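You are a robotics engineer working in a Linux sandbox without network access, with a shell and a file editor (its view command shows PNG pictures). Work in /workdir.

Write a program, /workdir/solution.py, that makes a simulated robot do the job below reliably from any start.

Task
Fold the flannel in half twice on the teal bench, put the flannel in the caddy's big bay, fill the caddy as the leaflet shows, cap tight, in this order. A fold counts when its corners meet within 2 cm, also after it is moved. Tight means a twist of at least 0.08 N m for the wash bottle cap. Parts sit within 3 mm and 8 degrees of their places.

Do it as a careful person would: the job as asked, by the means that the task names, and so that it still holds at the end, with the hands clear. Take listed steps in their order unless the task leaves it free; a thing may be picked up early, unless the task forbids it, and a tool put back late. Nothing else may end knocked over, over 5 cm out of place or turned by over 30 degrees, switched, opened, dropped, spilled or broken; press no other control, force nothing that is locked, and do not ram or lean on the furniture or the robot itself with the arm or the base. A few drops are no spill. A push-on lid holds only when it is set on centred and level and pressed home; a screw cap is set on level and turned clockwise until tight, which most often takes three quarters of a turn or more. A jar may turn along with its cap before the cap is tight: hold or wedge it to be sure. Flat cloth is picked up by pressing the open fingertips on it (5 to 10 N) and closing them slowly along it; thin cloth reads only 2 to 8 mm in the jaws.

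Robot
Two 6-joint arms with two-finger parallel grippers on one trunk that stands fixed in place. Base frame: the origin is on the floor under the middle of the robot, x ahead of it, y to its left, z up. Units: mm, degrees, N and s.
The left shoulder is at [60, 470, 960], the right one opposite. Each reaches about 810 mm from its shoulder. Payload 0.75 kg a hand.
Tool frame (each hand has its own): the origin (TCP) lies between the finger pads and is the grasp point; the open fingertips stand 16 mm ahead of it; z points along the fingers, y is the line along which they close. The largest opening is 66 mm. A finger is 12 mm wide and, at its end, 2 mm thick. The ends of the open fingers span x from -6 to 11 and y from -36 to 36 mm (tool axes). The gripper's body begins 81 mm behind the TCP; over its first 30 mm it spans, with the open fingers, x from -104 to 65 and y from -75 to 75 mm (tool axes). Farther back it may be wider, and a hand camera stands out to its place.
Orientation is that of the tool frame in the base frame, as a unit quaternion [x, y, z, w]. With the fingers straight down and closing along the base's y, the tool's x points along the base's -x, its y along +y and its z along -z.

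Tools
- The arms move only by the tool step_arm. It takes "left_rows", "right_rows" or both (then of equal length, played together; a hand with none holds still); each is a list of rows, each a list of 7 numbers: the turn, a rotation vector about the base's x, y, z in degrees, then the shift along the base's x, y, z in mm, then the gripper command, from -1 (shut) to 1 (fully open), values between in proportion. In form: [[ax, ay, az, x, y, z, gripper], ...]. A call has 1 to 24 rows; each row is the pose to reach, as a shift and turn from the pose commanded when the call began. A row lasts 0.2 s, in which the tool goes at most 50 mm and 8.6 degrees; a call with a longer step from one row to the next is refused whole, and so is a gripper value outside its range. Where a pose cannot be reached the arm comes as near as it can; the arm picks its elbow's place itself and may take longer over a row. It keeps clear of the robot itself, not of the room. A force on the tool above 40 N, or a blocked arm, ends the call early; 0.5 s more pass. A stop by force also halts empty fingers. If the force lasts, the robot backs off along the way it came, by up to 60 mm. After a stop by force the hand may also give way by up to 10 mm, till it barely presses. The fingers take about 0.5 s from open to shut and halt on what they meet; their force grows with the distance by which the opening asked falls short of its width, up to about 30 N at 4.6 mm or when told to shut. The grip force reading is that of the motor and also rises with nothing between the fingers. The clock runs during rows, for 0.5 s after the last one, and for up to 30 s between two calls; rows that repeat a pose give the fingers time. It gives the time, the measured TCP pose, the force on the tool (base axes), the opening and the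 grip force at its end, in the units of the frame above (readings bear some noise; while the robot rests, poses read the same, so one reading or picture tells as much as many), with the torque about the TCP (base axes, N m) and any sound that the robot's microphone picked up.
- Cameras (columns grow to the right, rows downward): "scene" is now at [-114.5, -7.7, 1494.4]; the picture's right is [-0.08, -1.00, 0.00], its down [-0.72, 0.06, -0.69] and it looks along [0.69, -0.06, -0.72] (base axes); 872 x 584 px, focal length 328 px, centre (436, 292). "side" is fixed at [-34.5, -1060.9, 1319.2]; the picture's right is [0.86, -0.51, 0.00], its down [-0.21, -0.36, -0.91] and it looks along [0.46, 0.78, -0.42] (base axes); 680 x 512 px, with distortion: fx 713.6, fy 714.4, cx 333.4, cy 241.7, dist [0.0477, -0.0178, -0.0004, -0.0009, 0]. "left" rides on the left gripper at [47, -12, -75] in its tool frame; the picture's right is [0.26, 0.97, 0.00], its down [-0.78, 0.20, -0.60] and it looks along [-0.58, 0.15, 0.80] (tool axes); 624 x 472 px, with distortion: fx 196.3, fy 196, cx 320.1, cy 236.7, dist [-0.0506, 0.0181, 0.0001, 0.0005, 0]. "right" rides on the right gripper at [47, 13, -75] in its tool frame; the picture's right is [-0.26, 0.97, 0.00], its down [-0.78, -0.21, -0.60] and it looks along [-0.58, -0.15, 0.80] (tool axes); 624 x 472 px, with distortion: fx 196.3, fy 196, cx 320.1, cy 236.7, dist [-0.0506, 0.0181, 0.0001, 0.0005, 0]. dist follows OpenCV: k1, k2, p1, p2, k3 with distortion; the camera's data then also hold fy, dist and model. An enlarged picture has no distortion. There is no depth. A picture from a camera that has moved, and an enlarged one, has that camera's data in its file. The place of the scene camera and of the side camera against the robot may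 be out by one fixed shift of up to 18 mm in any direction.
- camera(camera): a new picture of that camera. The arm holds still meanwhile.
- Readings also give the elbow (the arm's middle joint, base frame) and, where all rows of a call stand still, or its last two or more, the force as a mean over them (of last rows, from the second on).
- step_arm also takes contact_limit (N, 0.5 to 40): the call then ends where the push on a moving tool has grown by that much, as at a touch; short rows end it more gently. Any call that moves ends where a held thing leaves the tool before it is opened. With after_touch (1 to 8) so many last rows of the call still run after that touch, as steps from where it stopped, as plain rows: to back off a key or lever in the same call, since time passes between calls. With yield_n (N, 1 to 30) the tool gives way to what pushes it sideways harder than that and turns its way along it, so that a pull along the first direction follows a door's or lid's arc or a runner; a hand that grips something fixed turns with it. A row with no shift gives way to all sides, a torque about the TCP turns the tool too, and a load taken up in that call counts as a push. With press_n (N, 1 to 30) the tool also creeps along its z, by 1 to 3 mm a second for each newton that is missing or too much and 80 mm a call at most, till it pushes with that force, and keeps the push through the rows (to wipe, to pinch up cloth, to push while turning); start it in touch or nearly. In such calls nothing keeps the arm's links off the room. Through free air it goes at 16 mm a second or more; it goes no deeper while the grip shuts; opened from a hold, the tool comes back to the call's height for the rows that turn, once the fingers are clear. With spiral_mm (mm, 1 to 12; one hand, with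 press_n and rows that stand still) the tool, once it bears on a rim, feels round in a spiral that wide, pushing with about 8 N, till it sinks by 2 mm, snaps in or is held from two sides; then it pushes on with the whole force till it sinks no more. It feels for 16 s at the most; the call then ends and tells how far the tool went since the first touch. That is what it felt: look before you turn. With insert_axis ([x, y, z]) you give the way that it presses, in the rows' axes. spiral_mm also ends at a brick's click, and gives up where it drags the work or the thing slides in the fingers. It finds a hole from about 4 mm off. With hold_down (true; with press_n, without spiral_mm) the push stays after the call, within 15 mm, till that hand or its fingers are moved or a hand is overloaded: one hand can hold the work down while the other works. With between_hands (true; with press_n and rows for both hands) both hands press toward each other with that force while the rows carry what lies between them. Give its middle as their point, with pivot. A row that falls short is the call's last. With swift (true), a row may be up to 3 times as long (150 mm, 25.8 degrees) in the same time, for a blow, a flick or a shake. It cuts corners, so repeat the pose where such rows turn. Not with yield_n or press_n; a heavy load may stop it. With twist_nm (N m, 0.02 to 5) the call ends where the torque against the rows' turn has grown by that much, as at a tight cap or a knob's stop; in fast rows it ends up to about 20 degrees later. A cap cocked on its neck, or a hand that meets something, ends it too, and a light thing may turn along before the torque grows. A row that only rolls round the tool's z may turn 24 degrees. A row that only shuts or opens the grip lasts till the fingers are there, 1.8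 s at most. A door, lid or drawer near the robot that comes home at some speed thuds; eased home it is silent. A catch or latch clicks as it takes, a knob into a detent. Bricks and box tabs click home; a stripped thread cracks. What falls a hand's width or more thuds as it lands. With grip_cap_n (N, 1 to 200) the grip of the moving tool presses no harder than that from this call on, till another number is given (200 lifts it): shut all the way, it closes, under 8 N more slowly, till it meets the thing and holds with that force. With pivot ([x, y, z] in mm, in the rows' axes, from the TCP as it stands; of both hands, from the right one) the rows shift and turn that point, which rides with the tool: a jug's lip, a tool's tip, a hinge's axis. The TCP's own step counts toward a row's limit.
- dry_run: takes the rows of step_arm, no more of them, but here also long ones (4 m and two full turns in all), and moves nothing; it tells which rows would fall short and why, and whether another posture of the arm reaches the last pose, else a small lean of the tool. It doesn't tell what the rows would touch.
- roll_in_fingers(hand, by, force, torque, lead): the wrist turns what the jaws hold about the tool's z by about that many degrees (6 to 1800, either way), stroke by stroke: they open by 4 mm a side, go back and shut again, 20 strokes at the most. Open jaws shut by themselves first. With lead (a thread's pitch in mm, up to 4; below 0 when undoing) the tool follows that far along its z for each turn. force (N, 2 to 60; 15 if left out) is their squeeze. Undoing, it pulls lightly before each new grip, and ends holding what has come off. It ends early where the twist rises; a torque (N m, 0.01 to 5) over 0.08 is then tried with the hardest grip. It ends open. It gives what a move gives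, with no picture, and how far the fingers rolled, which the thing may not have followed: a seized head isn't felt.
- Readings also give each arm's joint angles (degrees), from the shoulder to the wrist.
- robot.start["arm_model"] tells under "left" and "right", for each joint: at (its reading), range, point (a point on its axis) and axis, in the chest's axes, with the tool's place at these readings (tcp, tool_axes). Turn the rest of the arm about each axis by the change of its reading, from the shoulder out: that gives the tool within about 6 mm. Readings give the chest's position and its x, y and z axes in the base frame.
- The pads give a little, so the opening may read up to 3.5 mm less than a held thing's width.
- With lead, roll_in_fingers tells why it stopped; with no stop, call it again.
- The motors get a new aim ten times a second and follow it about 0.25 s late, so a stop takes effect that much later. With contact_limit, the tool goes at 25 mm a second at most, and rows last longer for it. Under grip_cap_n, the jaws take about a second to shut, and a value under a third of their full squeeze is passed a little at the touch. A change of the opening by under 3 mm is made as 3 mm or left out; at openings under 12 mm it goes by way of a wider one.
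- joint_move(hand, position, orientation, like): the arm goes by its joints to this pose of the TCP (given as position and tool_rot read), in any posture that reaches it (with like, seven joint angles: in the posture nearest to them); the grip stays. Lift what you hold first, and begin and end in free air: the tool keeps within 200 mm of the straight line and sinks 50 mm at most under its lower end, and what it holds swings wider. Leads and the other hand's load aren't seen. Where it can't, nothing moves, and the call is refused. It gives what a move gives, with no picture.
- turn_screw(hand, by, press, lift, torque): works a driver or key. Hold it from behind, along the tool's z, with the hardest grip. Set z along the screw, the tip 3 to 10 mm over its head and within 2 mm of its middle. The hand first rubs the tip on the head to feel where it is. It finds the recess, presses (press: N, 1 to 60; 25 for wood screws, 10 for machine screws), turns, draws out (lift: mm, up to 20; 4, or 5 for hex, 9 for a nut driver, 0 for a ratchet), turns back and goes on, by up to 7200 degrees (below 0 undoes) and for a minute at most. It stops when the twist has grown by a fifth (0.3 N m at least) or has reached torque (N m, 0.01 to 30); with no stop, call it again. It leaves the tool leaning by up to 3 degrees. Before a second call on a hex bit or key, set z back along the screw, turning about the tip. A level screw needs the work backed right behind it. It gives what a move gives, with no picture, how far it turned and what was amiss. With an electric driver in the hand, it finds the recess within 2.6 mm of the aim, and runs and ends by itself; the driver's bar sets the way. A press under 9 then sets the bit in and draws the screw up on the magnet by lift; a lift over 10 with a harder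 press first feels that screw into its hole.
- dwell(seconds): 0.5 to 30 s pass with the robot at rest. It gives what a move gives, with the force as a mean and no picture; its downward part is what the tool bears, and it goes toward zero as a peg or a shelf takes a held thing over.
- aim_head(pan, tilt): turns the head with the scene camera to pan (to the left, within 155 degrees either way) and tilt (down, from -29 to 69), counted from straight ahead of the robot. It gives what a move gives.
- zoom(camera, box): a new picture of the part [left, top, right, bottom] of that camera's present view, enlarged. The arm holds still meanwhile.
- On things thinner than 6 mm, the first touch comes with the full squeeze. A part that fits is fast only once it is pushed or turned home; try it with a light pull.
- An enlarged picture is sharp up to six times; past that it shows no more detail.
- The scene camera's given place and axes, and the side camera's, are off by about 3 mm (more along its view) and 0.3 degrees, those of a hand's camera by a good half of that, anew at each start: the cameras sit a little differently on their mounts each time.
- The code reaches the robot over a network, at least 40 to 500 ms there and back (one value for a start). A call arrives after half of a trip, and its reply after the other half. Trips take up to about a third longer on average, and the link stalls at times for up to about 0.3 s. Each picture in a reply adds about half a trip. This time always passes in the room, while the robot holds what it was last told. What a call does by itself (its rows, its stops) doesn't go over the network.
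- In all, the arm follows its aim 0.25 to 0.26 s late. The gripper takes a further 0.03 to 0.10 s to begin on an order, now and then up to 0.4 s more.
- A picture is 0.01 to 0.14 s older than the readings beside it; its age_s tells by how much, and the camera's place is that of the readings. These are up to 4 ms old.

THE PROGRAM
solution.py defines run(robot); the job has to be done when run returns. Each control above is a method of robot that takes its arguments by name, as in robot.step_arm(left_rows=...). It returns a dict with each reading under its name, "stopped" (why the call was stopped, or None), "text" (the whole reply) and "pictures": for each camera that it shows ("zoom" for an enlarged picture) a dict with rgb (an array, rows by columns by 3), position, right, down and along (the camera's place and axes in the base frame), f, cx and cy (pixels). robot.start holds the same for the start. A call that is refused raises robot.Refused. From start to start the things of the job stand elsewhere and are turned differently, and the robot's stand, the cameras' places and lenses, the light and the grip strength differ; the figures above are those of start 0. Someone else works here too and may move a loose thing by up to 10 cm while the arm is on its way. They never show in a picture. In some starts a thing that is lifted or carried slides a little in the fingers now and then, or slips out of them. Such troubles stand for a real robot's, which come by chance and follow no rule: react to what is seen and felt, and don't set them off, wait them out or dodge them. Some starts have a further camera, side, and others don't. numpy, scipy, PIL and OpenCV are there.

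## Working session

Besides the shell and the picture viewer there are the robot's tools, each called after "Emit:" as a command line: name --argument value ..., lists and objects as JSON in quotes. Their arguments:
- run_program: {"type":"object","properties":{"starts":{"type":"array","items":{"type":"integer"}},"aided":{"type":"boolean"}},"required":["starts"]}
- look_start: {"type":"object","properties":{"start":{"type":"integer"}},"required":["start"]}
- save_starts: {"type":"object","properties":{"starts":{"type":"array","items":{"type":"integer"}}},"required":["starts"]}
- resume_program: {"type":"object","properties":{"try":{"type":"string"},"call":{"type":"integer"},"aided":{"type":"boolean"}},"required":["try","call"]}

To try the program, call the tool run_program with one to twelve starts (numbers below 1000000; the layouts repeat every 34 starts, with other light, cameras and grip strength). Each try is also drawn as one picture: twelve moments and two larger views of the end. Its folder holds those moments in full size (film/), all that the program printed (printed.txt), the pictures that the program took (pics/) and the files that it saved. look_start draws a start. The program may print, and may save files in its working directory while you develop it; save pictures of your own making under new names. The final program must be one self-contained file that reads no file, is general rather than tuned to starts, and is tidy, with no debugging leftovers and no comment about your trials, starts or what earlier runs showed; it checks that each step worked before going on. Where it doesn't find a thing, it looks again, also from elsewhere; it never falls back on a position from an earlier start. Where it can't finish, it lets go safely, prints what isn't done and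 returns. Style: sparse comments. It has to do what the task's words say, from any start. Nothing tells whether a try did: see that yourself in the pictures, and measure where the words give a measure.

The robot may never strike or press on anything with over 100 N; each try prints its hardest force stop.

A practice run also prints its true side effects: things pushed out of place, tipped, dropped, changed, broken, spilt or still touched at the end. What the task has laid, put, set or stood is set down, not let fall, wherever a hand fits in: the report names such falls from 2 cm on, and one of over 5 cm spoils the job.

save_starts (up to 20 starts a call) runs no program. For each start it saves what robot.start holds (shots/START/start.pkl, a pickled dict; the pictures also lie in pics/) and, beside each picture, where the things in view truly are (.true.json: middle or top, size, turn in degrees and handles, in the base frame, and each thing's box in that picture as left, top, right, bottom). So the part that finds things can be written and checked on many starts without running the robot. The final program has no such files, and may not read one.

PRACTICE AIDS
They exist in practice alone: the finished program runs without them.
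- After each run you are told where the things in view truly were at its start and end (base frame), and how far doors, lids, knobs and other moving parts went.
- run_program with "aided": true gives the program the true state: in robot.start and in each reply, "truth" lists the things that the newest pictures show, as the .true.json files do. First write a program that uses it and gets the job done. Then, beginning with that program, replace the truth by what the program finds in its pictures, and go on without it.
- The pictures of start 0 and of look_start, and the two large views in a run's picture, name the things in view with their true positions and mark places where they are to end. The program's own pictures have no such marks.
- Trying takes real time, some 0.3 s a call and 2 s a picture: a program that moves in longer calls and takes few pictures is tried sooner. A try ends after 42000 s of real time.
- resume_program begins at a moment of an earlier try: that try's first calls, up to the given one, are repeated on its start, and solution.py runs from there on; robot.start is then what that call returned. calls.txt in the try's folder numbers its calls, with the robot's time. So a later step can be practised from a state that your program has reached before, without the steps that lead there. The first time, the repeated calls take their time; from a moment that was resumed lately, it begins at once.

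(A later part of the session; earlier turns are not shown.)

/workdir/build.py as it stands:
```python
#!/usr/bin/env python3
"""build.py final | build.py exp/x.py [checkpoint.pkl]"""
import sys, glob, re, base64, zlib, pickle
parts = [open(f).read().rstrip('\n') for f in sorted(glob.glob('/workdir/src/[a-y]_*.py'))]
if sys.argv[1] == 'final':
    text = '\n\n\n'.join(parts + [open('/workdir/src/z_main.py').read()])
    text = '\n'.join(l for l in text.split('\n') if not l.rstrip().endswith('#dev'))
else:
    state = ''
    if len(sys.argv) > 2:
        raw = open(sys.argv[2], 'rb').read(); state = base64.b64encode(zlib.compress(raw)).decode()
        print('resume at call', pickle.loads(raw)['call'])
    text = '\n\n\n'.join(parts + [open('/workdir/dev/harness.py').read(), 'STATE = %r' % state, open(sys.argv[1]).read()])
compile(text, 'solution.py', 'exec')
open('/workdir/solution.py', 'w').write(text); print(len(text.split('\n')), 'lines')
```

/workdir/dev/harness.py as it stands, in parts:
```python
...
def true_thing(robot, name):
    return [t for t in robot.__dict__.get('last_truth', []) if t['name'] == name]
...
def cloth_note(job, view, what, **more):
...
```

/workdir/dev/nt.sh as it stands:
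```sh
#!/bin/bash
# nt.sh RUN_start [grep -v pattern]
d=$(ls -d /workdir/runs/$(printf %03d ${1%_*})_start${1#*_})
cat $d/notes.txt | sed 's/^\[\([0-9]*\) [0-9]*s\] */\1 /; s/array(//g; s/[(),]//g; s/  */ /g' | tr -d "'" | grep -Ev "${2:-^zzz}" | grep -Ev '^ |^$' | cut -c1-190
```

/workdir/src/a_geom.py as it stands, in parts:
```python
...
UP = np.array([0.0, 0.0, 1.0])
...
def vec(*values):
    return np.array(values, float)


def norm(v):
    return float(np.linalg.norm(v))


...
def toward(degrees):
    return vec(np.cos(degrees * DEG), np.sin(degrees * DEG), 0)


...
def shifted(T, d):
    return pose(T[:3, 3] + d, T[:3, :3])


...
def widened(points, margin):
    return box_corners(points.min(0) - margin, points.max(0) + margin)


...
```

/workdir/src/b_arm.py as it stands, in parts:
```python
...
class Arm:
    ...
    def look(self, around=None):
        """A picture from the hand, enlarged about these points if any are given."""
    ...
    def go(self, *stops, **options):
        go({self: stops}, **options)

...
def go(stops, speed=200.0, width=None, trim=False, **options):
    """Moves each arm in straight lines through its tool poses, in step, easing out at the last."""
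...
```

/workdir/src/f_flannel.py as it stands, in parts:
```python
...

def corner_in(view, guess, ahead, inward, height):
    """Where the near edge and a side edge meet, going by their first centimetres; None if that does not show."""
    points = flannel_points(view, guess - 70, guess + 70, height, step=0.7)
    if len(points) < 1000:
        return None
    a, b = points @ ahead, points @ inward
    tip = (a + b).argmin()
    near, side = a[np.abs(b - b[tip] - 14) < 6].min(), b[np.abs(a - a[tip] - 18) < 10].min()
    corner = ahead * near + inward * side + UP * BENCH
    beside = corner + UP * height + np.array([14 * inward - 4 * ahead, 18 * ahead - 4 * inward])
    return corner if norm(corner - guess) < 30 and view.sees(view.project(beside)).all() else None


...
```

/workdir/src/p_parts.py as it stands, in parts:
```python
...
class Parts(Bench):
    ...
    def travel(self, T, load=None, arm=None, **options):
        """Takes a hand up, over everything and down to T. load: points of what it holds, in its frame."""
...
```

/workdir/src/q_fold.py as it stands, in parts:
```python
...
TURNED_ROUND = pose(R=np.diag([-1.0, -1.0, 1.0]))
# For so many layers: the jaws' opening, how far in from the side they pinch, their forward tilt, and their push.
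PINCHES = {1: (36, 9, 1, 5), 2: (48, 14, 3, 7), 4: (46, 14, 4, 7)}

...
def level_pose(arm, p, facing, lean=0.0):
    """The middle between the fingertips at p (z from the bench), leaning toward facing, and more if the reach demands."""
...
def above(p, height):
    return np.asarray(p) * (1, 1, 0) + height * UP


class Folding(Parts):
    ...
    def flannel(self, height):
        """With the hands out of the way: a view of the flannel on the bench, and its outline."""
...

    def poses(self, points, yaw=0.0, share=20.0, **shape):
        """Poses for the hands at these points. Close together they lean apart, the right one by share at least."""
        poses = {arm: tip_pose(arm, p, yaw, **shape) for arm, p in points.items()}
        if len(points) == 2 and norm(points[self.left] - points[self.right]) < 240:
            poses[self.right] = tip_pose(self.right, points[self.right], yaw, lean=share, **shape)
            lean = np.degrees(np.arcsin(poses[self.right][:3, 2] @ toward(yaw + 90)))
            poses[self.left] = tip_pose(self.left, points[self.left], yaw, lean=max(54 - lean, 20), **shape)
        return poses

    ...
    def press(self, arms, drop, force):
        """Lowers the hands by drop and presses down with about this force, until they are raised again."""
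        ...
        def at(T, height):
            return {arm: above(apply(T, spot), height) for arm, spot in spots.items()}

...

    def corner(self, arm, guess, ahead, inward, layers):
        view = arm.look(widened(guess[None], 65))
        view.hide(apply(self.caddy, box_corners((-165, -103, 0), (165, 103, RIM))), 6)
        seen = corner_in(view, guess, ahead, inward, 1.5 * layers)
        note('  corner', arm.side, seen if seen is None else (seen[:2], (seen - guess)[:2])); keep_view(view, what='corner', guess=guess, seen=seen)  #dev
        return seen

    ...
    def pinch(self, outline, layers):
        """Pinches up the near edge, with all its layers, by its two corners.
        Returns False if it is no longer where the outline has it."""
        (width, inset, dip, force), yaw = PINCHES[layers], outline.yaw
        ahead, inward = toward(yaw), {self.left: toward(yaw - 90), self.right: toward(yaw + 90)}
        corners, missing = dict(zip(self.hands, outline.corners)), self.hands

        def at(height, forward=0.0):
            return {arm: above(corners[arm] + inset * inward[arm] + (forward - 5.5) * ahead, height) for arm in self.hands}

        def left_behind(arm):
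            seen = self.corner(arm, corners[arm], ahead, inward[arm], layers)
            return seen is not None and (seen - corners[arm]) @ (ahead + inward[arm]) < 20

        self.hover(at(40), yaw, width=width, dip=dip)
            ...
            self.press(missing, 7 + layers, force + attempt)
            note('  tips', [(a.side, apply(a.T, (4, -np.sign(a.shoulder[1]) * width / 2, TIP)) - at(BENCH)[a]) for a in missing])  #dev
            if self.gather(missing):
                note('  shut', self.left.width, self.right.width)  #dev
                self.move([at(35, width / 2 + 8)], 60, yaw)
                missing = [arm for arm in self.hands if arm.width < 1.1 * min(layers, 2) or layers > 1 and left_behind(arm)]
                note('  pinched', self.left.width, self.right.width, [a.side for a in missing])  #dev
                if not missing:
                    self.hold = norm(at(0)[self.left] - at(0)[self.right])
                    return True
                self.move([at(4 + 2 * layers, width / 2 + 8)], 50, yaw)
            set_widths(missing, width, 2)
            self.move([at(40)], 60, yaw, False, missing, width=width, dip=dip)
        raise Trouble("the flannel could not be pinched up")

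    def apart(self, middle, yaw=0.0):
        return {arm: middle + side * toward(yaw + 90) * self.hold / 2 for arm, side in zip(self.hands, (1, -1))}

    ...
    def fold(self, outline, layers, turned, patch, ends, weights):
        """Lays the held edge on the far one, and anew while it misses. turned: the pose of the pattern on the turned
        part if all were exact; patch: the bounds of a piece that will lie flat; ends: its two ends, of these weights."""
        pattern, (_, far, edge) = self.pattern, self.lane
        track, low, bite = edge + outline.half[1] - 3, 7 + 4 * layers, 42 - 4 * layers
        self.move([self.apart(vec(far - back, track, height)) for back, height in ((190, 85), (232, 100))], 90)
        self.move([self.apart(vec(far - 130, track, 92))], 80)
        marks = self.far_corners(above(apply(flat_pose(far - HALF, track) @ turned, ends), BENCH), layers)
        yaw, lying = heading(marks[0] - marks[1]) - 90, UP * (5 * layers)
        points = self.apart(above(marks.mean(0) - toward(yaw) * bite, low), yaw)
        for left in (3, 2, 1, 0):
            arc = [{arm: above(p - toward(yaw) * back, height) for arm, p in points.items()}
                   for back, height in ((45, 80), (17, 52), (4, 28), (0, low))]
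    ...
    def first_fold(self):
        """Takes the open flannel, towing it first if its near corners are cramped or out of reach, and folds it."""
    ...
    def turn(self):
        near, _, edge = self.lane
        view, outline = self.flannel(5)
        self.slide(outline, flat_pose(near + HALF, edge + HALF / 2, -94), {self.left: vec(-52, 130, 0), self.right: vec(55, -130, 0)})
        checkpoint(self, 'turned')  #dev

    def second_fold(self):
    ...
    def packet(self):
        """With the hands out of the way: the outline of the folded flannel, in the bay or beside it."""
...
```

```bash
cd /workdir && dev/nt.sh 54_22 'sight|settle|press|survey|corner' | cut -c1-230; dev/nt.sh 54_5 'sight|settle|press|survey|corner' | cut -c1-230 | head -60
```

```text
31 CHECKPOINT cal
32 outline [[274.0 475.0] [327.0 181.0] [625.0 229.0] [572.0 525.0]] [314.5 307.57] 9.76
32 TRUE flannel [[275 479 1] [329 183 1] [629 231 1] [575 528 3]] top 4.00 AB 304 DC 304 max 432
36 towed [ 0. -33.52 0. ] [-5.1 5.8 9.2] 0.76
40 outline [[272.0 441.0] [330.0 148.0] [626.0 200.0] [569.0 495.0]] [313.53 308.23] 10.60
40 TRUE flannel [[274 446 1] [332 149 1] [630 201 1] [572 498 3]] top 3.00 AB 303 DC 303 max 432
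49 tips [left [1.43 1.08 2.09] right [ 2.48 -1.54 1.77]]
50 shut 3.20 0.00
51 pinched 2.90 0.00 [right]
58 tips [right [ 1.52 -2.33 1.76]]
59 shut 2.90 0.70
60 pinched 2.90 0.70 [right]
67 tips [right [ 1.1 -1.42 1.8 ]]
68 shut 2.90 3.20
69 pinched 2.90 2.50 []
77 TRUE over [[417 415 11] [411 123 17] [447 116 1] [445 418 3]] top 31.00 AB 29 DC 40 max 302
77 over 0.80 [[459.1 413.5] [447.7 115.0]] [[-14.0 2.5] [-0.1 1.6]] -7.03 1.70
82 TRUE over [[406 418 9] [408 128 18] [447 116 1] [440 418 3]] top 29.00 AB 35 DC 44 max 305
82 over 0.81 [[446.7 420.4] [451.2 121.6]] [[-1.7 -4.3] [-6.4 -8.5]] -3.98 -1.69
87 TRUE over [[404 416 10] [398 123 16] [452 117 1] [437 417 3]] top 26.00 AB 34 DC 56 max 303
87 over 0.81 [[442.6 417.1] [447.1 118.4]] [[2.5 -1.1] [1.2 -5.3]] 1.89 -0.73
92 TRUE over [[408 415 11] [399 122 17] [452 117 1] [439 417 3]] top 26.00 AB 32 DC 56 max 301
92 over 0.82 [[443.9 416.0] [448.0 117.3]] [[-3.0 -0.6] [1.0 -4.1]] -0.98 -0.08
92 CHECKPOINT over1
99 CHECKPOINT fold1
104 outline [[304.0 411.0] [306.0 108.0] [449.0 120.0] [442.0 418.0]] [153.04 308.62] 1.82
104 TRUE flannel [[440 417 10] [447 123 14] [454 119 1] [440 417 2]] top 16.00 AB 8 DC 15 max 298
112 slid [left [-10.3 5.2 7.1] right [ 5.5 10.3 0.3]]
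113 CHECKPOINT turned
118 outline [[290.0 267.0] [300.0 120.0] [601.0 135.0] [592.0 275.0]] [310.92 156.28] 2.70
118 TRUE flannel [[599 133 10] [303 124 8] [303 120 1] [599 133 2]] top 15.00 AB 8 DC 8 max 296
124 tips [left [-0.76 0.49 2.62] right [ 1.78 -2.99 0.26]]
125 shut 4.30 7.60
128 pinched 4.30 2.90 []
136 TRUE over [[452 120 5] [407 133 20] [407 128 11] [451 122 2]] top 36.00 AB 4 DC 10 max 49
136 over 0.66 [[463.6 268.1] [454.3 116.2]] [[-17.8 -3.4] [-4.4 -2.2]] -4.24 -0.65
141 TRUE over [[451 119 8] [406 134 25] [406 129 16] [451 122 2]] top 41.00 AB 7 DC 10 max 52
141 over 0.67 [[456.9 268.0] [447.5 116.1]] [[-9.7 -3.3] [1.8 -2.1]] 1.86 -0.52
141 CHECKPOINT over2
148 CHECKPOINT fold2
153 packet 0.50356746 [[-186.0 279.0] [-191.0 133.0] [-52.0 142.0] [-45.0 290.0]] [157.94 149.13] 0.80
153 TRUE packet [[451 119 3] [456 130 14] [449 118 13] [451 122 1]] top 32.00 AB 4 DC 14 max 16
159 shoved [-7.4 4.3 9. ] 2.92
160 CHECKPOINT beside
163 packet 0.5044503 [[-101.0 280.0] [-114.0 146.0] [42.0 131.0] [38.0 268.0]] [164.16 151.04] -3.64
163 TRUE packet [[540 249 3] [528 254 14] [540 247 14] [536 248 1]] top 32.00 AB 5 DC 14 max 17
173 crease 2.90
190 packet 0.498781 [[-84.0 66.0] [-60.0 -58.0] [94.0 -54.0] [100.0 74.0]] [185.77 156.95] 2.91
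190 TRUE packet [[557 72 13] [550 65 31] [562 65 27] [551 73 9]] top 40.00 AB 7 DC 13 max 23
195 shoved [ 7.3 5.9 -1.5] 9.86
199 packet 0.49825478 [[-84.0 71.0] [-74.0 -60.0] [73.0 -57.0] [64.0 80.0]] [157.31 157.96] 3.15
199 TRUE packet [[553 63 10] [544 64 23] [557 56 23] [547 63 9]] top 40.00 AB 6 DC 15 max 19
199 CHECKPOINT stowed
199 END wall 1170.81 cpu 16.25
32 CHECKPOINT cal
33 outline [[319.0 292.0] [382.0 0.0] [678.0 57.0] [617.0 351.0]] [315.42 307.63] 11.50
33 TRUE flannel [[320 294 1] [383 -1 1] [681 56 1] [619 352 3]] top 4.00 AB 305 DC 303 max 432
37 towed [28. 0. 0.] [-9.5 2.4 9.6] 1.67
41 outline [[347.0 316.0] [380.0 18.0] [681.0 47.0] [648.0 345.0]] [314.29 308.3 ] 5.91
41 TRUE flannel [[348 318 1] [381 17 1] [684 45 1] [650 346 3]] top 3.00 AB 303 DC 304 max 433
48 tips [left [ 2.38 -0.49 2.21] right [ 0.98 -2.61 -0.99]]
49 shut 4.00 1.90
50 pinched 2.20 1.90 []
58 TRUE over [[479 271 11] [478 -24 13] [512 -33 1] [514 269 2]] top 27.00 AB 36 DC 37 max 306
58 over 0.84 [[529.8 267.2] [513.2 -31.0]] [[-13.9 0.7] [-2.3 -2.5]] -8.08 0.93
63 TRUE over [[468 273 11] [470 -25 12] [502 -34 1] [515 268 2]] top 26.00 AB 48 DC 35 max 309
63 over 0.83 [[528.6 266.7] [505.4 -31.1]] [[-12.0 1.2] [-3.5 -3.2]] -7.75 0.62
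68 TRUE over [[458 273 10] [462 -21 14] [502 -34 1] [515 268 3]] top 27.00 AB 58 DC 44 max 310
68 over 0.83 [[523.7 269.9] [505.3 -28.3]] [[-7.1 -2.6] [-3.4 -6.7]] -5.20 -0.53
73 TRUE over [[454 274 12] [455 -23 13] [503 -34 1] [512 268 2]] top 26.00 AB 59 DC 51 max 312
73 over 0.83 [[522.9 268.3] [501.3 -29.7]] [[-8.4 -0.3] [0.6 -4.6]] -3.85 0.39
73 CHECKPOINT over1
78 CHECKPOINT fold1
83 outline [[381.0 272.0] [357.0 -27.0] [496.0 -34.0] [518.0 265.0]] [149.62 306.23] -3.93
83 TRUE flannel [[507 265 17] [500 -25 13] [501 -35 1] [516 266 1]] top 19.00 AB 18 DC 16 max 301
91 slid [left [ 2.8 -1.3 2.9] right [-4.1 -8.7 8.9]]
92 CHECKPOINT turned
97 outline [[359.0 110.0] [389.0 -31.0] [693.0 39.0] [663.0 163.0]] [317.98 151.91] 11.84
97 TRUE flannel [[684 40 17] [401 -27 14] [392 -32 1] [686 37 1]] top 18.00 AB 16 DC 17 max 302
105 tips [left [-11.38 7.55 4.85] right [ 0.05 -5.52 0.13]]
106 shut 4.70 3.40
109 pinched 4.70 3.40 []
117 TRUE over [[513 -16 15] [474 -3 38] [474 -12 16] [513 -13 1]] top 38.00 AB 14 DC 24 max 55
117 over 0.77 [[504.8 139.0] [507.5 -13.0]] [[4.5 -19.1] [3.9 -7.1]] 7.48 -2.63
122 TRUE over [[513 -16 16] [478 -8 39] [478 -16 17] [512 -13 1]] top 39.00 AB 15 DC 23 max 51
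122 over 0.79 [[516.9 132.0] [512.1 -19.9]] [[-11.1 -10.7] [-0.7 -0.2]] -1.13 -0.12
122 CHECKPOINT over2
129 CHECKPOINT fold2
134 packet 0.50386995 [[-232.0 287.0] [-224.0 142.0] [-80.0 153.0] [-79.0 300.0]] [157.74 148.6 ] 3.01
134 TRUE packet [[517 -20 6] [526 -11 8] [516 -19 16] [514 -12 1]] top 23.00 AB 10 DC 15 max 17
141 shoved [-2.3 0.3 5.4] 2.76
142 CHECKPOINT beside
145 packet 0.5037823 [[-151.0 280.0] [-95.0 140.0] [34.0 209.0] [-24.0 341.0]] [156.27 157.23] 24.80
145 TRUE packet [[632 37 5] [635 49 8] [630 38 15] [625 43 1]] top 23.00 AB 10 DC 14 max 16
150 shoved [-6.4 6.8 10.6] 2.64
155 packet 0.50246996 [[-111.0 263.0] [-95.0 118.0] [45.0 159.0] [17.0 301.0]] [159.1 153.28] 12.50
155 TRUE packet [[643 -14 5] [649 -3 8] [641 -13 15] [637 -7 1]] top 24.00 AB 10 DC 15 max 16
161 shoved [-2.4 1.5 3.7] 2.86
166 packet 0.5030175 [[-111.0 261.0] [-96.0 117.0] [46.0 156.0] [19.0 299.0]] [158.21 153.8 ] 12.02
166 TRUE packet [[643 -16 6] [649 -6 8] [641 -15 15] [637 -9 1]] top 24.00 AB 10 DC 14 max 16
170 shoved [-2.2 1.3 -0.7] 3.65
175 packet 0.5034814 [[-110.0 262.0] [-96.0 118.0] [46.0 156.0] [20.0 299.0]] [159.13 153.65] 11.62
175 TRUE packet [[643 -16 6] [649 -6 8] [641 -16 15] [637 -10 1]] top 24.00 AB 10 DC 15 max 16
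180 shoved [ 1.4 -1.8 1.3] 3.11
185 packet 0.5032549 [[-109.0 261.0] [-96.0 116.0] [45.0 153.0] [20.0 297.0]] [158.64 153.68] 11.23
185 TRUE packet [[643 -19 6] [649 -9 8] [641 -18 15] [638 -12 1]] top 24.00 AB 10 DC 14 max 16
191 shoved [-5.9 5.6 0.3] 5.86
196 packet 0.5026345 [[-108.0 261.0] [-95.0 115.0] [46.0 152.0] [22.0 296.0]] [159.21 153.5 ] 11.00
196 TRUE packet [[643 -20 6] [649 -10 8] [641 -19 15] [638 -13 1]] top 24.00 AB 10 DC 14 max 16
202 shoved [ 5.6 -5.8 0.7] 2.74
207 packet 0.504076 [[-109.0 261.0] [-96.0 116.0] [45.0 154.0] [21.0 297.0]] [159.16 153.51] 11.23
207 TRUE packet [[643 -19 6] [649 -9 8] [641 -18 15] [637 -12 1]] top 24.00 AB 10 DC 14 max 16
212 shoved [-0.3 -0.1 -1.3] 3.23
217 packet 0.5036671 [[-109.0 261.0] [-95.0 116.0] [45.0 153.0] [21.0 297.0]] [159.34 153.59] 11.23
```

```bash
cd /workdir && python3 - <<'E'
import re
p='src/q_fold.py'; s=open(p).read()
s=s.replace('''# For so many layers: the jaws' opening, how far in from the side they pinch, their forward tilt, and their push.
PINCHES = {1: (36, 9, 1, 5), 2: (48, 14, 3, 7), 4: (46, 14, 4, 7)}''','''# For so many layers: the jaws' opening, how far in from the left and right they pinch, their forward tilt, their push.
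PINCHES = {1: (36, (32, 32), 1, 5), 2: (48, (16, 34), 3, 7)}''')
s=s.replace('''        (width, inset, dip, force), yaw = PINCHES[layers], outline.yaw
        ahead, inward = toward(yaw), {self.left: toward(yaw - 90), self.right: toward(yaw + 90)}
        corners, missing = dict(zip(self.hands, outline.corners)), self.hands
''','''        (width, insets, dip, force), yaw = PINCHES[layers], outline.yaw
        ahead, inward = toward(yaw), {self.left: toward(yaw - 90), self.right: toward(yaw + 90)}
        corners, inset, missing = dict(zip(self.hands, outline.corners)), dict(zip(self.hands, insets)), self.hands
''')
s=s.replace("corners[arm] + inset * inward[arm]","corners[arm] + inset[arm] * inward[arm]")
s=s.replace('''    def corner(self, arm, guess, ahead, inward, layers):
        view = arm.look(widened(guess[None], 65))''','''    def corner(self, arm, guess, ahead, inward, layers, inset=14):
        view = arm.look(widened(guess[None], 65))''')
s=s.replace("seen = corner_in(view, guess, ahead, inward, 1.5 * layers)","seen = corner_in(view, guess, ahead, inward, 1.5 * layers, inset)")
s=s.replace('''                seen = self.corner(arm, corners[arm], ahead, inward[arm], layers)
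                if not attempt''','''                seen = self.corner(arm, corners[arm], ahead, inward[arm], layers, inset[arm])
                if not attempt''')
s=s.replace('''                    self.hold = norm(at(0)[self.left] - at(0)[self.right])
''','''                    self.hold = norm(corners[self.left] - corners[self.right]) / 2 - vec(*insets)
''')
s=s.replace('''        return {arm: middle + side * toward(yaw + 90) * self.hold / 2 for arm, side in zip(self.hands, (1, -1))}''','''        return {arm: middle + toward(yaw + 90) * out for arm, out in zip(self.hands, self.hold * (1, -1))}''')
s=s.replace("lean=max(54 - lean, 20), **shape)","lean=max(64 - lean, 20), **shape)").replace("share=20.0","share=25.0").replace("< 240:","< 200:")
open(p,'w').write(s)
p='src/f_flannel.py'; s=open(p).read()
s=s.replace("def corner_in(view, guess, ahead, inward, height):","def corner_in(view, guess, ahead, inward, height, inset):")
s=s.replace("a[np.abs(b - b[tip] - 14) < 6].min()","a[np.abs(b - b[tip] - inset) < 6].min()")
s=s.replace("np.array([14 * inward - 4 * ahead,","np.array([inset * inward - 4 * ahead,")
open(p,'w').write(s)
E
cat > exp/g1.py <<'E'
def experiment(job):
    job.first_fold(); job.turn(); job.second_fold()
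    job.packet()
E
cat dev/kv.py; ./build.py exp/g1.py runs/054_start6/ck_cal.pkl
```

```text
# kv.py RUN_start cols width calls...   montage of kept views
from lib import *
r,s=sys.argv[1].split('_'); cols,w=int(sys.argv[2]),int(sys.argv[3])
sel=sys.argv[4:]
calls=[int(a) for a in sel if a.isdigit()] or None; whats=[a for a in sel if not a.isdigit()]
ims=[];names=[]
for v,k in kept_views(int(r),int(s),calls):
    if whats and k.get('what') not in whats: continue
    im=bgr(v.rgb)
    for key,col in (('guess',(255,0,0)),('seen',(0,255,0)),('marks',(0,255,255)),('ends',(255,0,255)),('lines',(255,255,255))):
        p=k.get(key)
        if p is not None and np.shape(p)[-1]==3:
            for u in v.project(np.reshape(p,(-1,3))): cv2.circle(im,tuple(int(a) for a in u),1 if key=='lines' else 4,col,-1)
    ims.append(cv2.resize(im,(w,int(w*.7)),interpolation=cv2.INTER_AREA)); names.append(k['file'][-7:-4]+' '+str(k.get('what')))
save(montage(ims,cols,names,1.0)); print(len(ims))
resume at call 31
2132 lines
```

Emit:
resume_program --try "054_start6" --call 31 --aided true

```text
start 6: the program ran to its end; ended at 253 s after 91 calls; force stops 0; side effects: none; picture: runs/055_start6/film.png
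truly, at the start (base frame, mm): flannel middle [492.0, 287.0, 741.0], its own corners [[321.0, 427.0, 741.0], [351.0, 127.0, 741.0], [654.0, 151.0, 741.0], [623.0, 452.0, 743.0]], 100% lying open; teal bench top [620.0, 80.0, 740.0], turned -90.0 degrees; caddy's big bay top [551.0, -70.0, 748.0], turned -90.0 degrees; velvet record brush middle [372.0, -266.0, 758.0], turned 72.0 degrees; record wash bottle middle [409.0, -362.0, 780.0], turned -19.0 degrees; record weight middle [497.0, -355.0, 758.0], turned 144.0 degrees; spindle adapter middle [519.0, -226.0, 749.0], turned -63.0 degrees; spindle adapter middle [686.0, -356.0, 749.0], turned -48.0 degrees; stylus brush middle [657.0, -205.0, 760.0], turned -172.0 degrees; wash bottle cap middle [499.0, -288.0, 749.0], turned -121.0 degrees; record care caddy middle [485.0, -70.0, 761.0], turned -90.0 degrees; brush stand middle [595.0, -235.0, 749.0], turned 180.0 degrees
truly, at the end (base frame, mm): flannel middle [404.0, 137.0, 745.0], its own corners [[466.0, 58.0, 742.0], [478.0, 63.0, 741.0], [467.0, 61.0, 754.0], [466.0, 63.0, 741.0]], 27% lying open; teal bench top [620.0, 80.0, 740.0], turned -90.0 degrees; caddy's big bay top [551.0, -70.0, 748.0], turned -90.0 degrees; velvet record brush middle [372.0, -266.0, 758.0], turned 72.0 degrees; record wash bottle middle [409.0, -362.0, 780.0], turned -19.0 degrees; record weight middle [497.0, -355.0, 758.0], turned 144.0 degrees; spindle adapter middle [519.0, -226.0, 749.0], turned -63.0 degrees; spindle adapter middle [686.0, -356.0, 749.0], turned -48.0 degrees; stylus brush middle [657.0, -205.0, 760.0], turned -172.0 degrees; wash bottle cap middle [499.0, -288.0, 749.0], turned -121.0 degrees; brush stand middle [595.0, -235.0, 749.0], turned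 180.0 degrees
```

```bash
cd /workdir && dev/nt.sh 55_6 'sight|settle|press|survey' | cut -c1-230; cd dev && python3 kv.py 55_6 3 560 over flannel packet
```

```text
32 outline [[320.0 420.0] [351.0 123.0] [651.0 148.0] [622.0 446.0]] [315.24 307.43] 5.30
32 TRUE flannel [[321 427 1] [351 127 1] [654 151 1] [623 452 3]] top 4.00 AB 303 DC 304 max 433
36 corner left [324.1 423.18] [4.51 3.01]
37 corner right [353.07 120.19] [ 2.48 -2.97]
42 tips [left [ 0.73 -0.59 0.87] right [1.99 0.65 1.87]]
43 shut 2.90 2.90
44 pinched 2.60 2.60 []
47 corner left [463.94 369.38] [-11.9 -0. ]
48 corner right [470.29 65.89] [-2.1 -4.9]
50 corner left [465.34 367.28] [ 1.4 -2.1]
51 corner right [470.29 63.09] [ 0. -2.8]
52 TRUE over [[426 368 13] [426 72 14] [472 66 1] [466 367 2]] top 28.00 AB 41 DC 48 max 306
52 over 0.82 [[484.3 362.7] [469.2 64.5]] [[-19.0 4.6] [1.1 -1.4]] -8.91 2.27
55 corner left [465.34 367.98] [-0. 0.7]
56 corner right [470.99 64.49] [0.7 1.4]
57 TRUE over [[412 372 13] [420 76 13] [473 67 1] [465 367 3]] top 27.00 AB 54 DC 55 max 311
57 over 0.83 [[470.2 372.1] [474.0 73.5]] [[-4.8 -4.1] [-3.0 -9.0]] -4.07 -1.07
60 corner left [465.34 367.28] [-0. -0.7]
61 corner right [470.99 64.49] [ 0. -0.]
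62 TRUE over [[410 369 14] [414 74 13] [473 67 1] [465 367 2]] top 27.00 AB 56 DC 61 max 309
62 over 0.83 [[472.6 367.9] [469.1 69.3]] [[-7.3 -0.6] [1.9 -4.8]] -2.75 0.37
65 corner left [465.34 367.98] [-0. 0.7]
66 corner right [470.99 65.19] [0. 0.7]
67 TRUE over [[407 370 14] [412 74 14] [473 67 1] [465 368 2]] top 28.00 AB 59 DC 63 max 310
67 over 0.83 [[468.8 369.7] [468.7 71.1]] [[-3.4 -1.8] [2.3 -5.9]] -0.66 -0.20
67 CHECKPOINT over1
72 CHECKPOINT fold1
77 outline [[327.0 364.0] [329.0 60.0] [469.0 69.0] [464.0 371.0]] [150.44 308.24] 1.49
77 TRUE flannel [[457 367 16] [470 78 15] [474 67 1] [464 368 1]] top 17.00 AB 17 DC 18 max 301
83 slid [left [-11.9 4.9 7.4] right [ 4.4 8.5 -0.1]]
84 CHECKPOINT turned
89 outline [[329.0 219.0] [333.0 72.0] [630.0 81.0] [630.0 224.0]] [309.03 154.61] 1.16
89 TRUE flannel [[637 85 15] [344 74 14] [335 72 1] [635 80 2]] top 17.00 AB 14 DC 16 max 303
92 corner left [327.52 216.58] [-1.06 -2.59]
93 corner right [335.26 69.81] [ 2.67 -2.36]
96 tips [left [-0.61 0.93 2.5 ] right [ 0.52 -2.13 0.71]]
97 shut 10.40 3.50
99 corner left None
100 corner right [359.7 79.78] [24.45 9.97]
100 pinched 10.10 3.20 []
103 corner left [478.5 198.62] [ -2.1 -19.6]
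104 corner right [466.29 56.71] [-7.7 -9.8]
106 corner left [472.9 201.42] [-5.6 2.8]
107 corner right [466.29 53.21] [ 0. -3.5]
108 TRUE over [[465 53 5] [436 66 47] [427 65 15] [466 58 1]] top 47.00 AB 6 DC 33 max 55
108 over 0.69 [[480.8 208.9] [464.4 58.0]] [[-7.9 -7.5] [1.9 -4.8]] 3.53 -1.54
111 corner left [472.2 202.12] [-0.7 0.7]
112 corner right [466.29 53.21] [ 0. -0.]
113 TRUE over [[466 53 5] [437 64 46] [427 62 14] [466 58 1]] top 46.00 AB 6 DC 34 max 54
113 over 0.73 [[484.7 203.5] [462.4 53.3]] [[-12.4 -1.4] [3.9 -0.1]] 2.52 0.38
113 CHECKPOINT over2
117 CHECKPOINT fold2
122 packet 0.49749944 [[-217.0 281.0] [-229.0 136.0] [-85.0 132.0] [-67.0 274.0]] [157.11 150.09] -4.04
122 TRUE packet [[466 53 2] [478 58 1] [467 56 14] [466 58 1]] top 23.00 AB 5 DC 17 max 17
122 END wall 636.47 cpu 6.99
10
```

View /workdir/tmp/a.png

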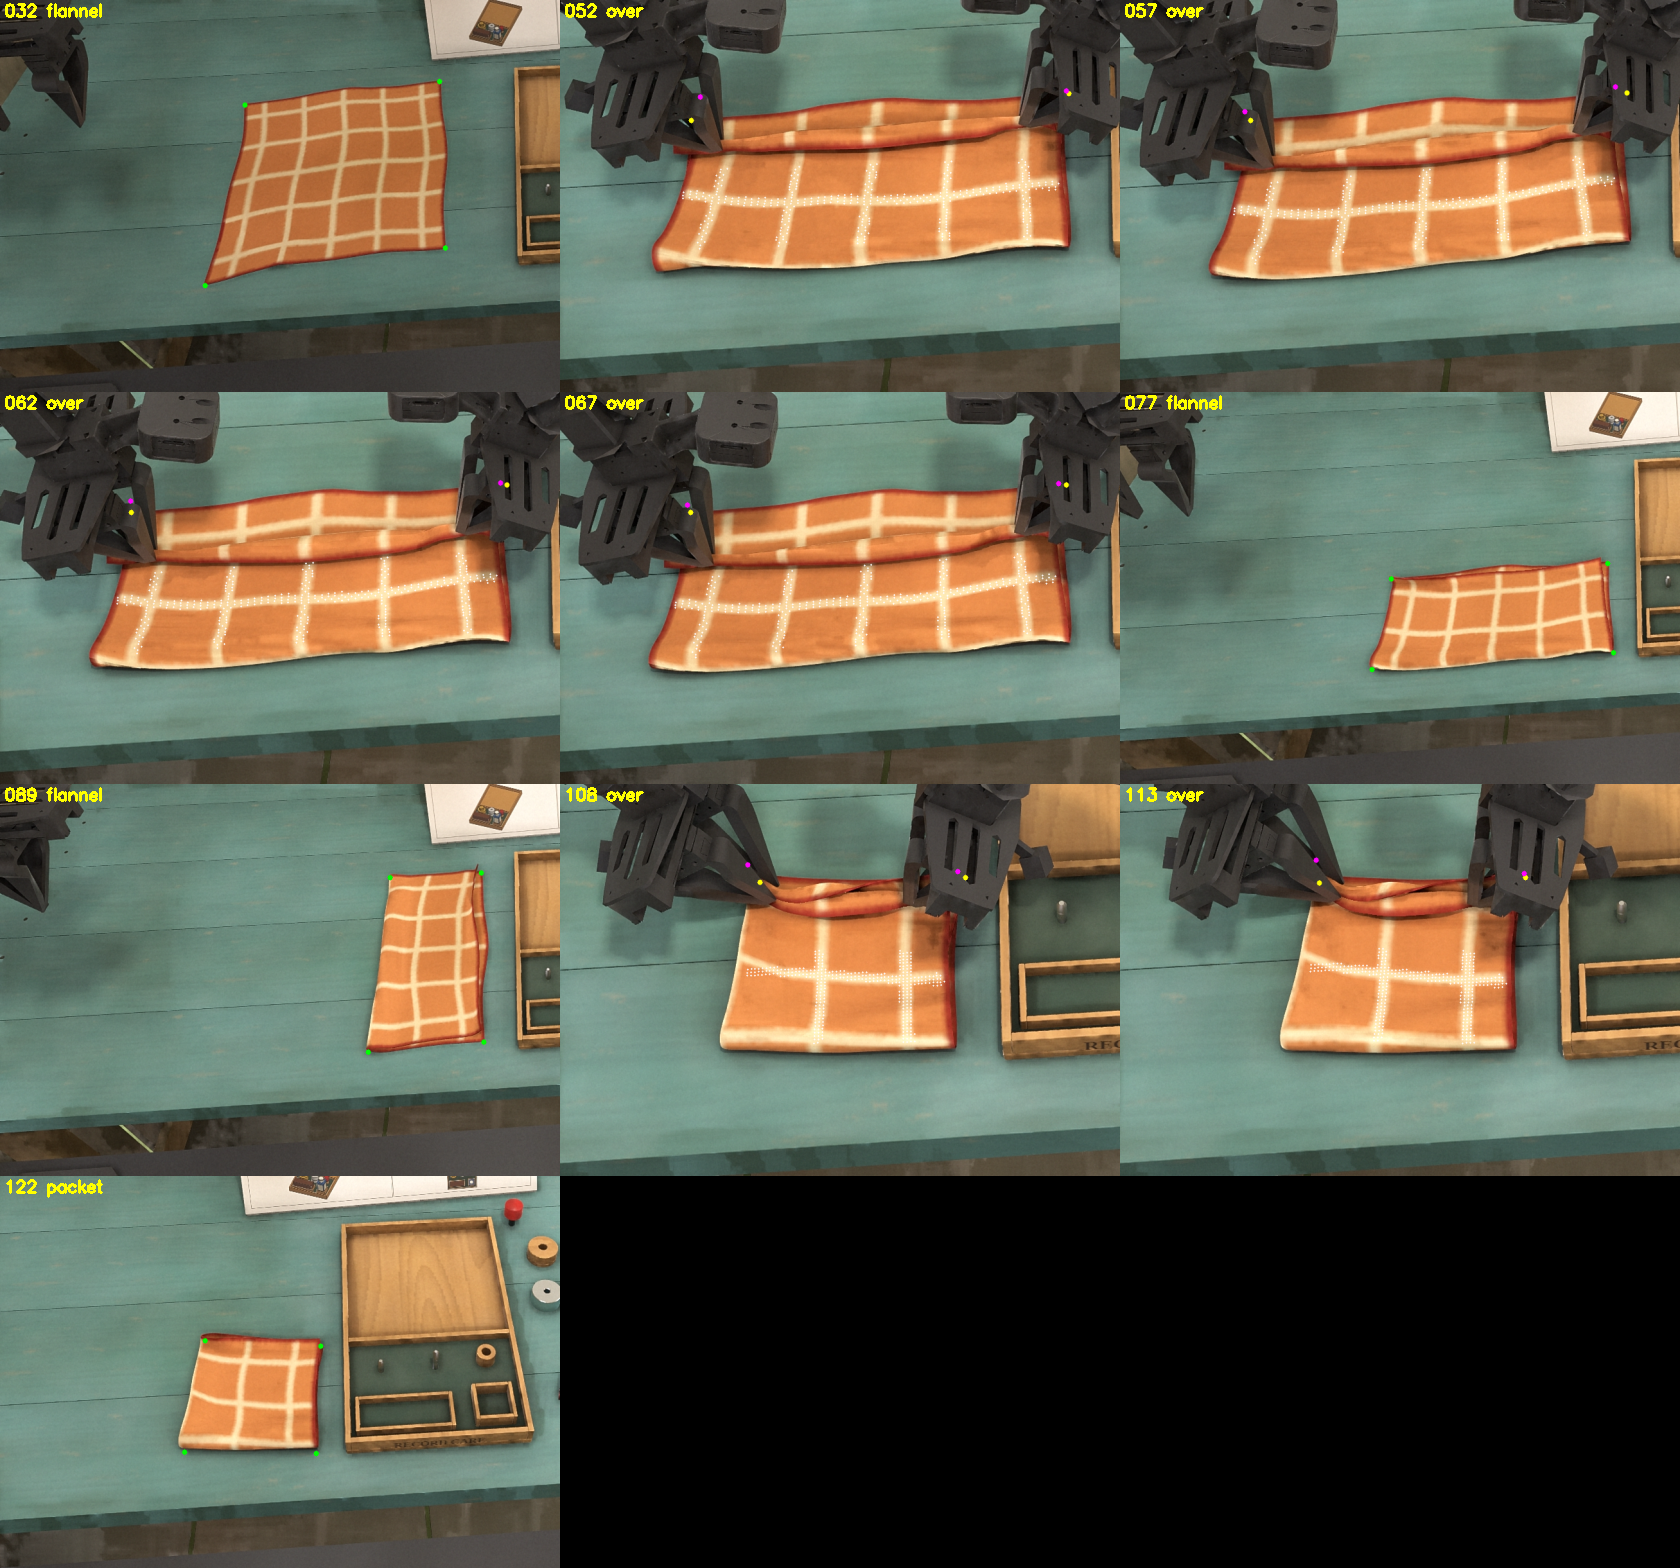

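```bash
cd /workdir
python3 - <<'E'
p='src/q_fold.py'; s=open(p).read()
s=s.replace("PINCHES = {1: (36, (32, 32), 1, 5), 2: (48, (16, 34), 3, 7)}","PINCHES = {1: (62, (26, 26), 1, 5), 2: (64, (16, 26), 2, 7)}")
s=s.replace("track, low, bite = edge + outline.half[1] - 3, 7 + 4 * layers, 42 - 4 * layers","track, low, bite = edge + outline.half[1] - 3, 7 + 4 * layers, PINCHES[layers][0] + 22 - 18 * layers")
open(p,'w').write(s)
E
cat > exp/g1.py <<'E'
def experiment(job):
    job.first_fold(); job.flannel(5)
E
./build.py exp/g1.py runs/054_start6/ck_cal.pkl
```

```text
resume at call 31
2131 lines
```

Emit:
resume_program --try "054_start6" --call 31 --aided true

```text
start 6: the program ran to its end; ended at 133 s after 38 calls; force stops 0; side effects: none; picture: runs/056_start6/film.png
truly, at the start (base frame, mm): flannel middle [492.0, 287.0, 741.0], its own corners [[321.0, 427.0, 741.0], [351.0, 127.0, 741.0], [654.0, 151.0, 741.0], [623.0, 452.0, 743.0]], 100% lying open; teal bench top [620.0, 80.0, 740.0], turned -90.0 degrees; caddy's big bay top [551.0, -70.0, 748.0], turned -90.0 degrees; velvet record brush middle [372.0, -266.0, 758.0], turned 72.0 degrees; record wash bottle middle [409.0, -362.0, 780.0], turned -19.0 degrees; record weight middle [497.0, -355.0, 758.0], turned 144.0 degrees; spindle adapter middle [519.0, -226.0, 749.0], turned -63.0 degrees; spindle adapter middle [686.0, -356.0, 749.0], turned -48.0 degrees; stylus brush middle [657.0, -205.0, 760.0], turned -172.0 degrees; wash bottle cap middle [499.0, -288.0, 749.0], turned -121.0 degrees; record care caddy middle [485.0, -70.0, 761.0], turned -90.0 degrees; brush stand middle [595.0, -235.0, 749.0], turned 180.0 degrees
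truly, at the end (base frame, mm): flannel middle [376.0, 219.0, 743.0], its own corners [[393.0, 375.0, 743.0], [396.0, 76.0, 747.0], [453.0, 69.0, 741.0], [451.0, 372.0, 742.0]], 53% lying open; teal bench top [620.0, 80.0, 740.0], turned -90.0 degrees; caddy's big bay top [551.0, -70.0, 748.0], turned -90.0 degrees; velvet record brush middle [372.0, -266.0, 758.0], turned 72.0 degrees; record wash bottle middle [409.0, -362.0, 780.0], turned -19.0 degrees; record weight middle [497.0, -355.0, 758.0], turned 144.0 degrees; spindle adapter middle [519.0, -226.0, 749.0], turned -63.0 degrees; spindle adapter middle [686.0, -356.0, 749.0], turned -48.0 degrees; stylus brush middle [657.0, -205.0, 760.0], turned -172.0 degrees; wash bottle cap middle [499.0, -288.0, 749.0], turned -121.0 degrees; brush stand middle [595.0, -235.0, 749.0], turned 180.0 degrees
```

```bash
cd /workdir && dev/nt.sh 56_6 'sight|settle|press|survey' | cut -c1-230; cd dev && python3 kv.py 56_6 3 560 over flannel packet
```

```text
32 outline [[320.0 420.0] [351.0 123.0] [651.0 148.0] [622.0 446.0]] [315.24 307.43] 5.30
32 TRUE flannel [[321 427 1] [351 127 1] [654 151 1] [623 452 3]] top 4.00 AB 303 DC 304 max 433
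36 corner left [323.16 423.09] [3.58 2.92]
37 corner right [352.52 119.75] [ 1.94 -3.41]
41 tips [left [ 0.28 -0.19 0.68] right [ 1.03 -1.39 1.89]]
42 shut 2.60 4.10
43 pinched 2.60 3.20 []
46 corner left [451.34 367.98] [-24.5 -1.4]
47 corner right [450.69 63.79] [-21.7 -7. ]
49 corner left [450.64 367.28] [-0.7 -0.7]
50 corner right [449.99 62.39] [-0.7 -1.4]
51 TRUE over [[386 364 15] [383 76 20] [452 64 1] [451 367 2]] top 29.00 AB 66 DC 73 max 307
51 over 0.78 [[467.1 362.8] [451.2 64.6]] [[-16.4 4.5] [-1.2 -2.2]] -8.82 1.69
54 corner left [450.64 367.98] [-0. 0.7]
55 corner right [450.69 62.39] [ 0.7 -0. ]
56 TRUE over [[373 366 16] [379 77 19] [452 64 1] [451 367 2]] top 28.00 AB 79 DC 76 max 313
56 over 0.77 [[452.6 368.4] [446.6 69.8]] [[-2.0 -0.4] [4.1 -7.5]] 1.07 -0.17
56 CHECKPOINT over1
64 CHECKPOINT fold1
69 outline [[315.0 367.0] [304.0 63.0] [447.0 64.0] [448.0 363.0]] [151.19 309.09] -0.98
69 TRUE flannel [[393 370 3] [396 71 7] [453 64 1] [451 367 2]] top 17.00 AB 58 DC 58 max 312
69 END wall 276.71 cpu 2.94
4
```

View /workdir/tmp/a.png

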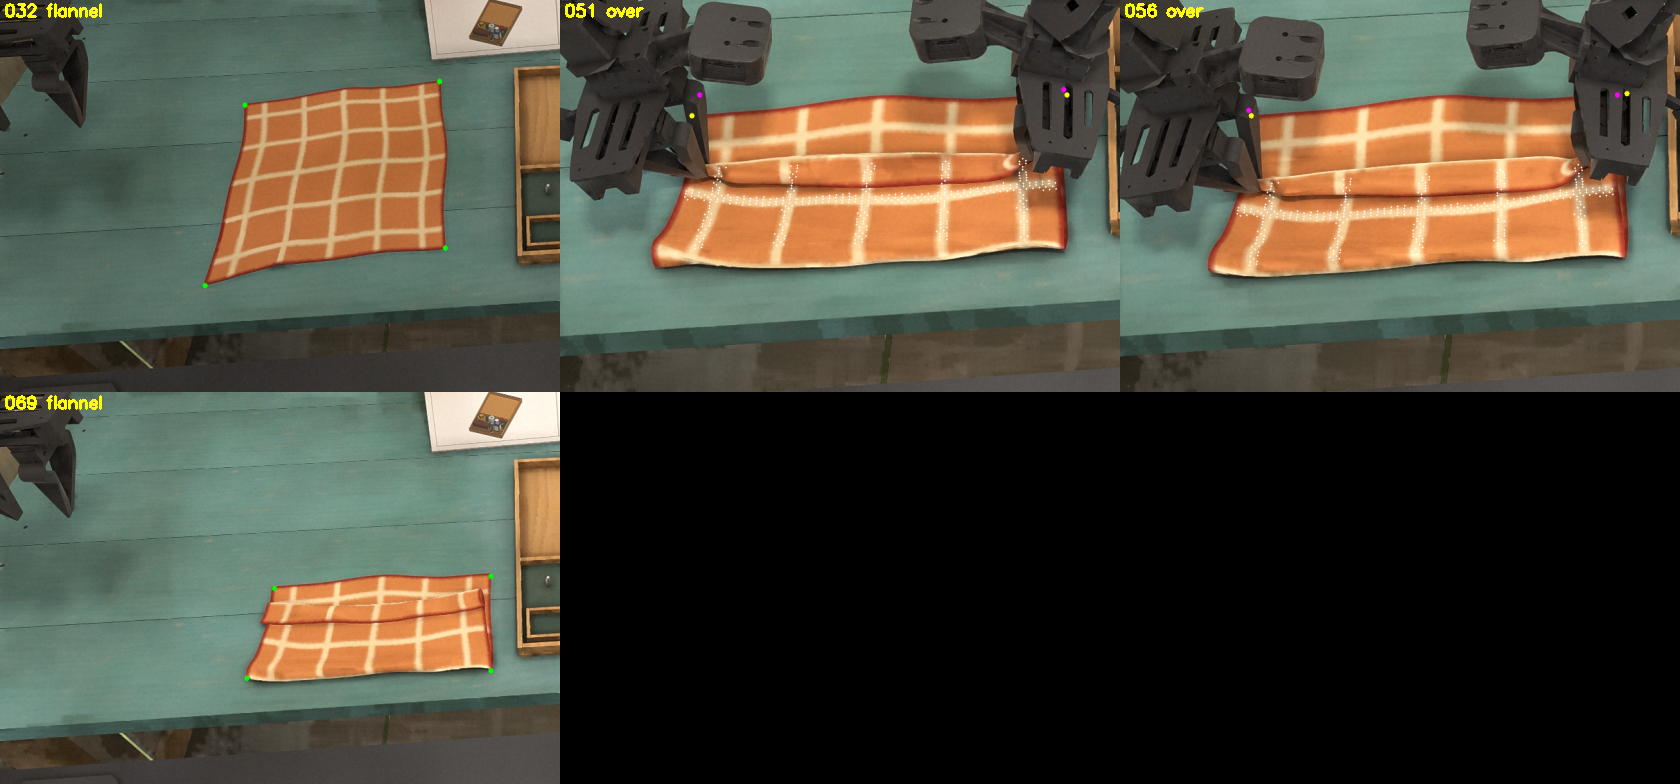

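```bash
cd /workdir
python3 - <<'E'
p='src/q_fold.py'; s=open(p).read()
s=s.replace("PINCHES = {1: (62, (26, 26), 1, 5), 2: (64, (16, 26), 2, 7)}","PINCHES = {1: (36, (26, 26), 1, 5), 2: (48, (16, 26), 3, 7)}")
s=s.replace("PINCHES[layers][0] + 22 - 18 * layers","42 - 4 * layers")
open(p,'w').write(s)
E
cat > exp/g2.py <<'E'
def experiment(job):
    R = job.right
    def look(what):
        v = R.look(widened(C[None], 45)); cloth_note(job, v, what)
    def corner():
        f = true_thing(job.robot, 'flannel')[0]
        return np.array(f['own_corners'][2]) + job.off
    C = vec(467, 56, 754)
    job.travel(level_pose(R, above(C + vec(-3, 4, 0), 50), 90, 10), width=0)
    look('before'); C = corner()
    def pat(off, wait, force=6, stroke=None):
        p = C + off
        R.go(level_pose(R, above(p, 30), 90, 10), speed=60)
        R.go(level_pose(R, above(p, 20), 90, 10), speed=60, trim=True)
        job.press([R], 17, force)
        if wait: job.robot.dwell(seconds=wait)
        if stroke is not None: R.go(shifted(R.aim, stroke), speed=20)
        look('pressed')
        R.go(shifted(R.aim, 45 * UP), speed=60)
        look('after %s %s' % (off, wait))
    pat(vec(-1, 4, 0), 0)
    pat(vec(-1, 4, 0), 25)
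    job.robot.dwell(seconds=20); look('waited')
    pat(vec(-1, 18, 0), 0, 10)
    pat(vec(-14, 6, 0), 0, 10)
    job.packet()
E
./build.py exp/g2.py runs/055_start6/ck_fold2.pkl
```

```text
resume at call 117
2155 lines
```

Emit:
resume_program --try "055_start6" --call 117 --aided true

```text
start 6: the program ran to its end; ended at 347 s after 46 calls; force stops 0; side effects: none; picture: runs/057_start6/film.png
truly, at the start (base frame, mm): flannel middle [492.0, 287.0, 741.0], its own corners [[321.0, 427.0, 741.0], [351.0, 127.0, 741.0], [654.0, 151.0, 741.0], [623.0, 452.0, 743.0]], 100% lying open; teal bench top [620.0, 80.0, 740.0], turned -90.0 degrees; caddy's big bay top [551.0, -70.0, 748.0], turned -90.0 degrees; velvet record brush middle [372.0, -266.0, 758.0], turned 72.0 degrees; record wash bottle middle [409.0, -362.0, 780.0], turned -19.0 degrees; record weight middle [497.0, -355.0, 758.0], turned 144.0 degrees; spindle adapter middle [519.0, -226.0, 749.0], turned -63.0 degrees; spindle adapter middle [686.0, -356.0, 749.0], turned -48.0 degrees; stylus brush middle [657.0, -205.0, 760.0], turned -172.0 degrees; wash bottle cap middle [499.0, -288.0, 749.0], turned -121.0 degrees; record care caddy middle [485.0, -70.0, 761.0], turned -90.0 degrees; brush stand middle [595.0, -235.0, 749.0], turned 180.0 degrees
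truly, at the end (base frame, mm): flannel middle [407.0, 137.0, 745.0], its own corners [[474.0, 63.0, 742.0], [485.0, 68.0, 741.0], [476.0, 62.0, 746.0], [474.0, 69.0, 741.0]], 26% lying open; teal bench top [620.0, 80.0, 740.0], turned -90.0 degrees; caddy's big bay top [551.0, -70.0, 748.0], turned -90.0 degrees; velvet record brush middle [372.0, -266.0, 758.0], turned 72.0 degrees; record wash bottle middle [409.0, -362.0, 780.0], turned -19.0 degrees; record weight middle [497.0, -355.0, 758.0], turned 144.0 degrees; spindle adapter middle [519.0, -226.0, 749.0], turned -63.0 degrees; spindle adapter middle [686.0, -356.0, 749.0], turned -48.0 degrees; stylus brush middle [657.0, -205.0, 760.0], turned -172.0 degrees; wash bottle cap middle [499.0, -288.0, 749.0], turned -121.0 degrees; brush stand middle [595.0, -235.0, 749.0], turned 180.0 degrees
```

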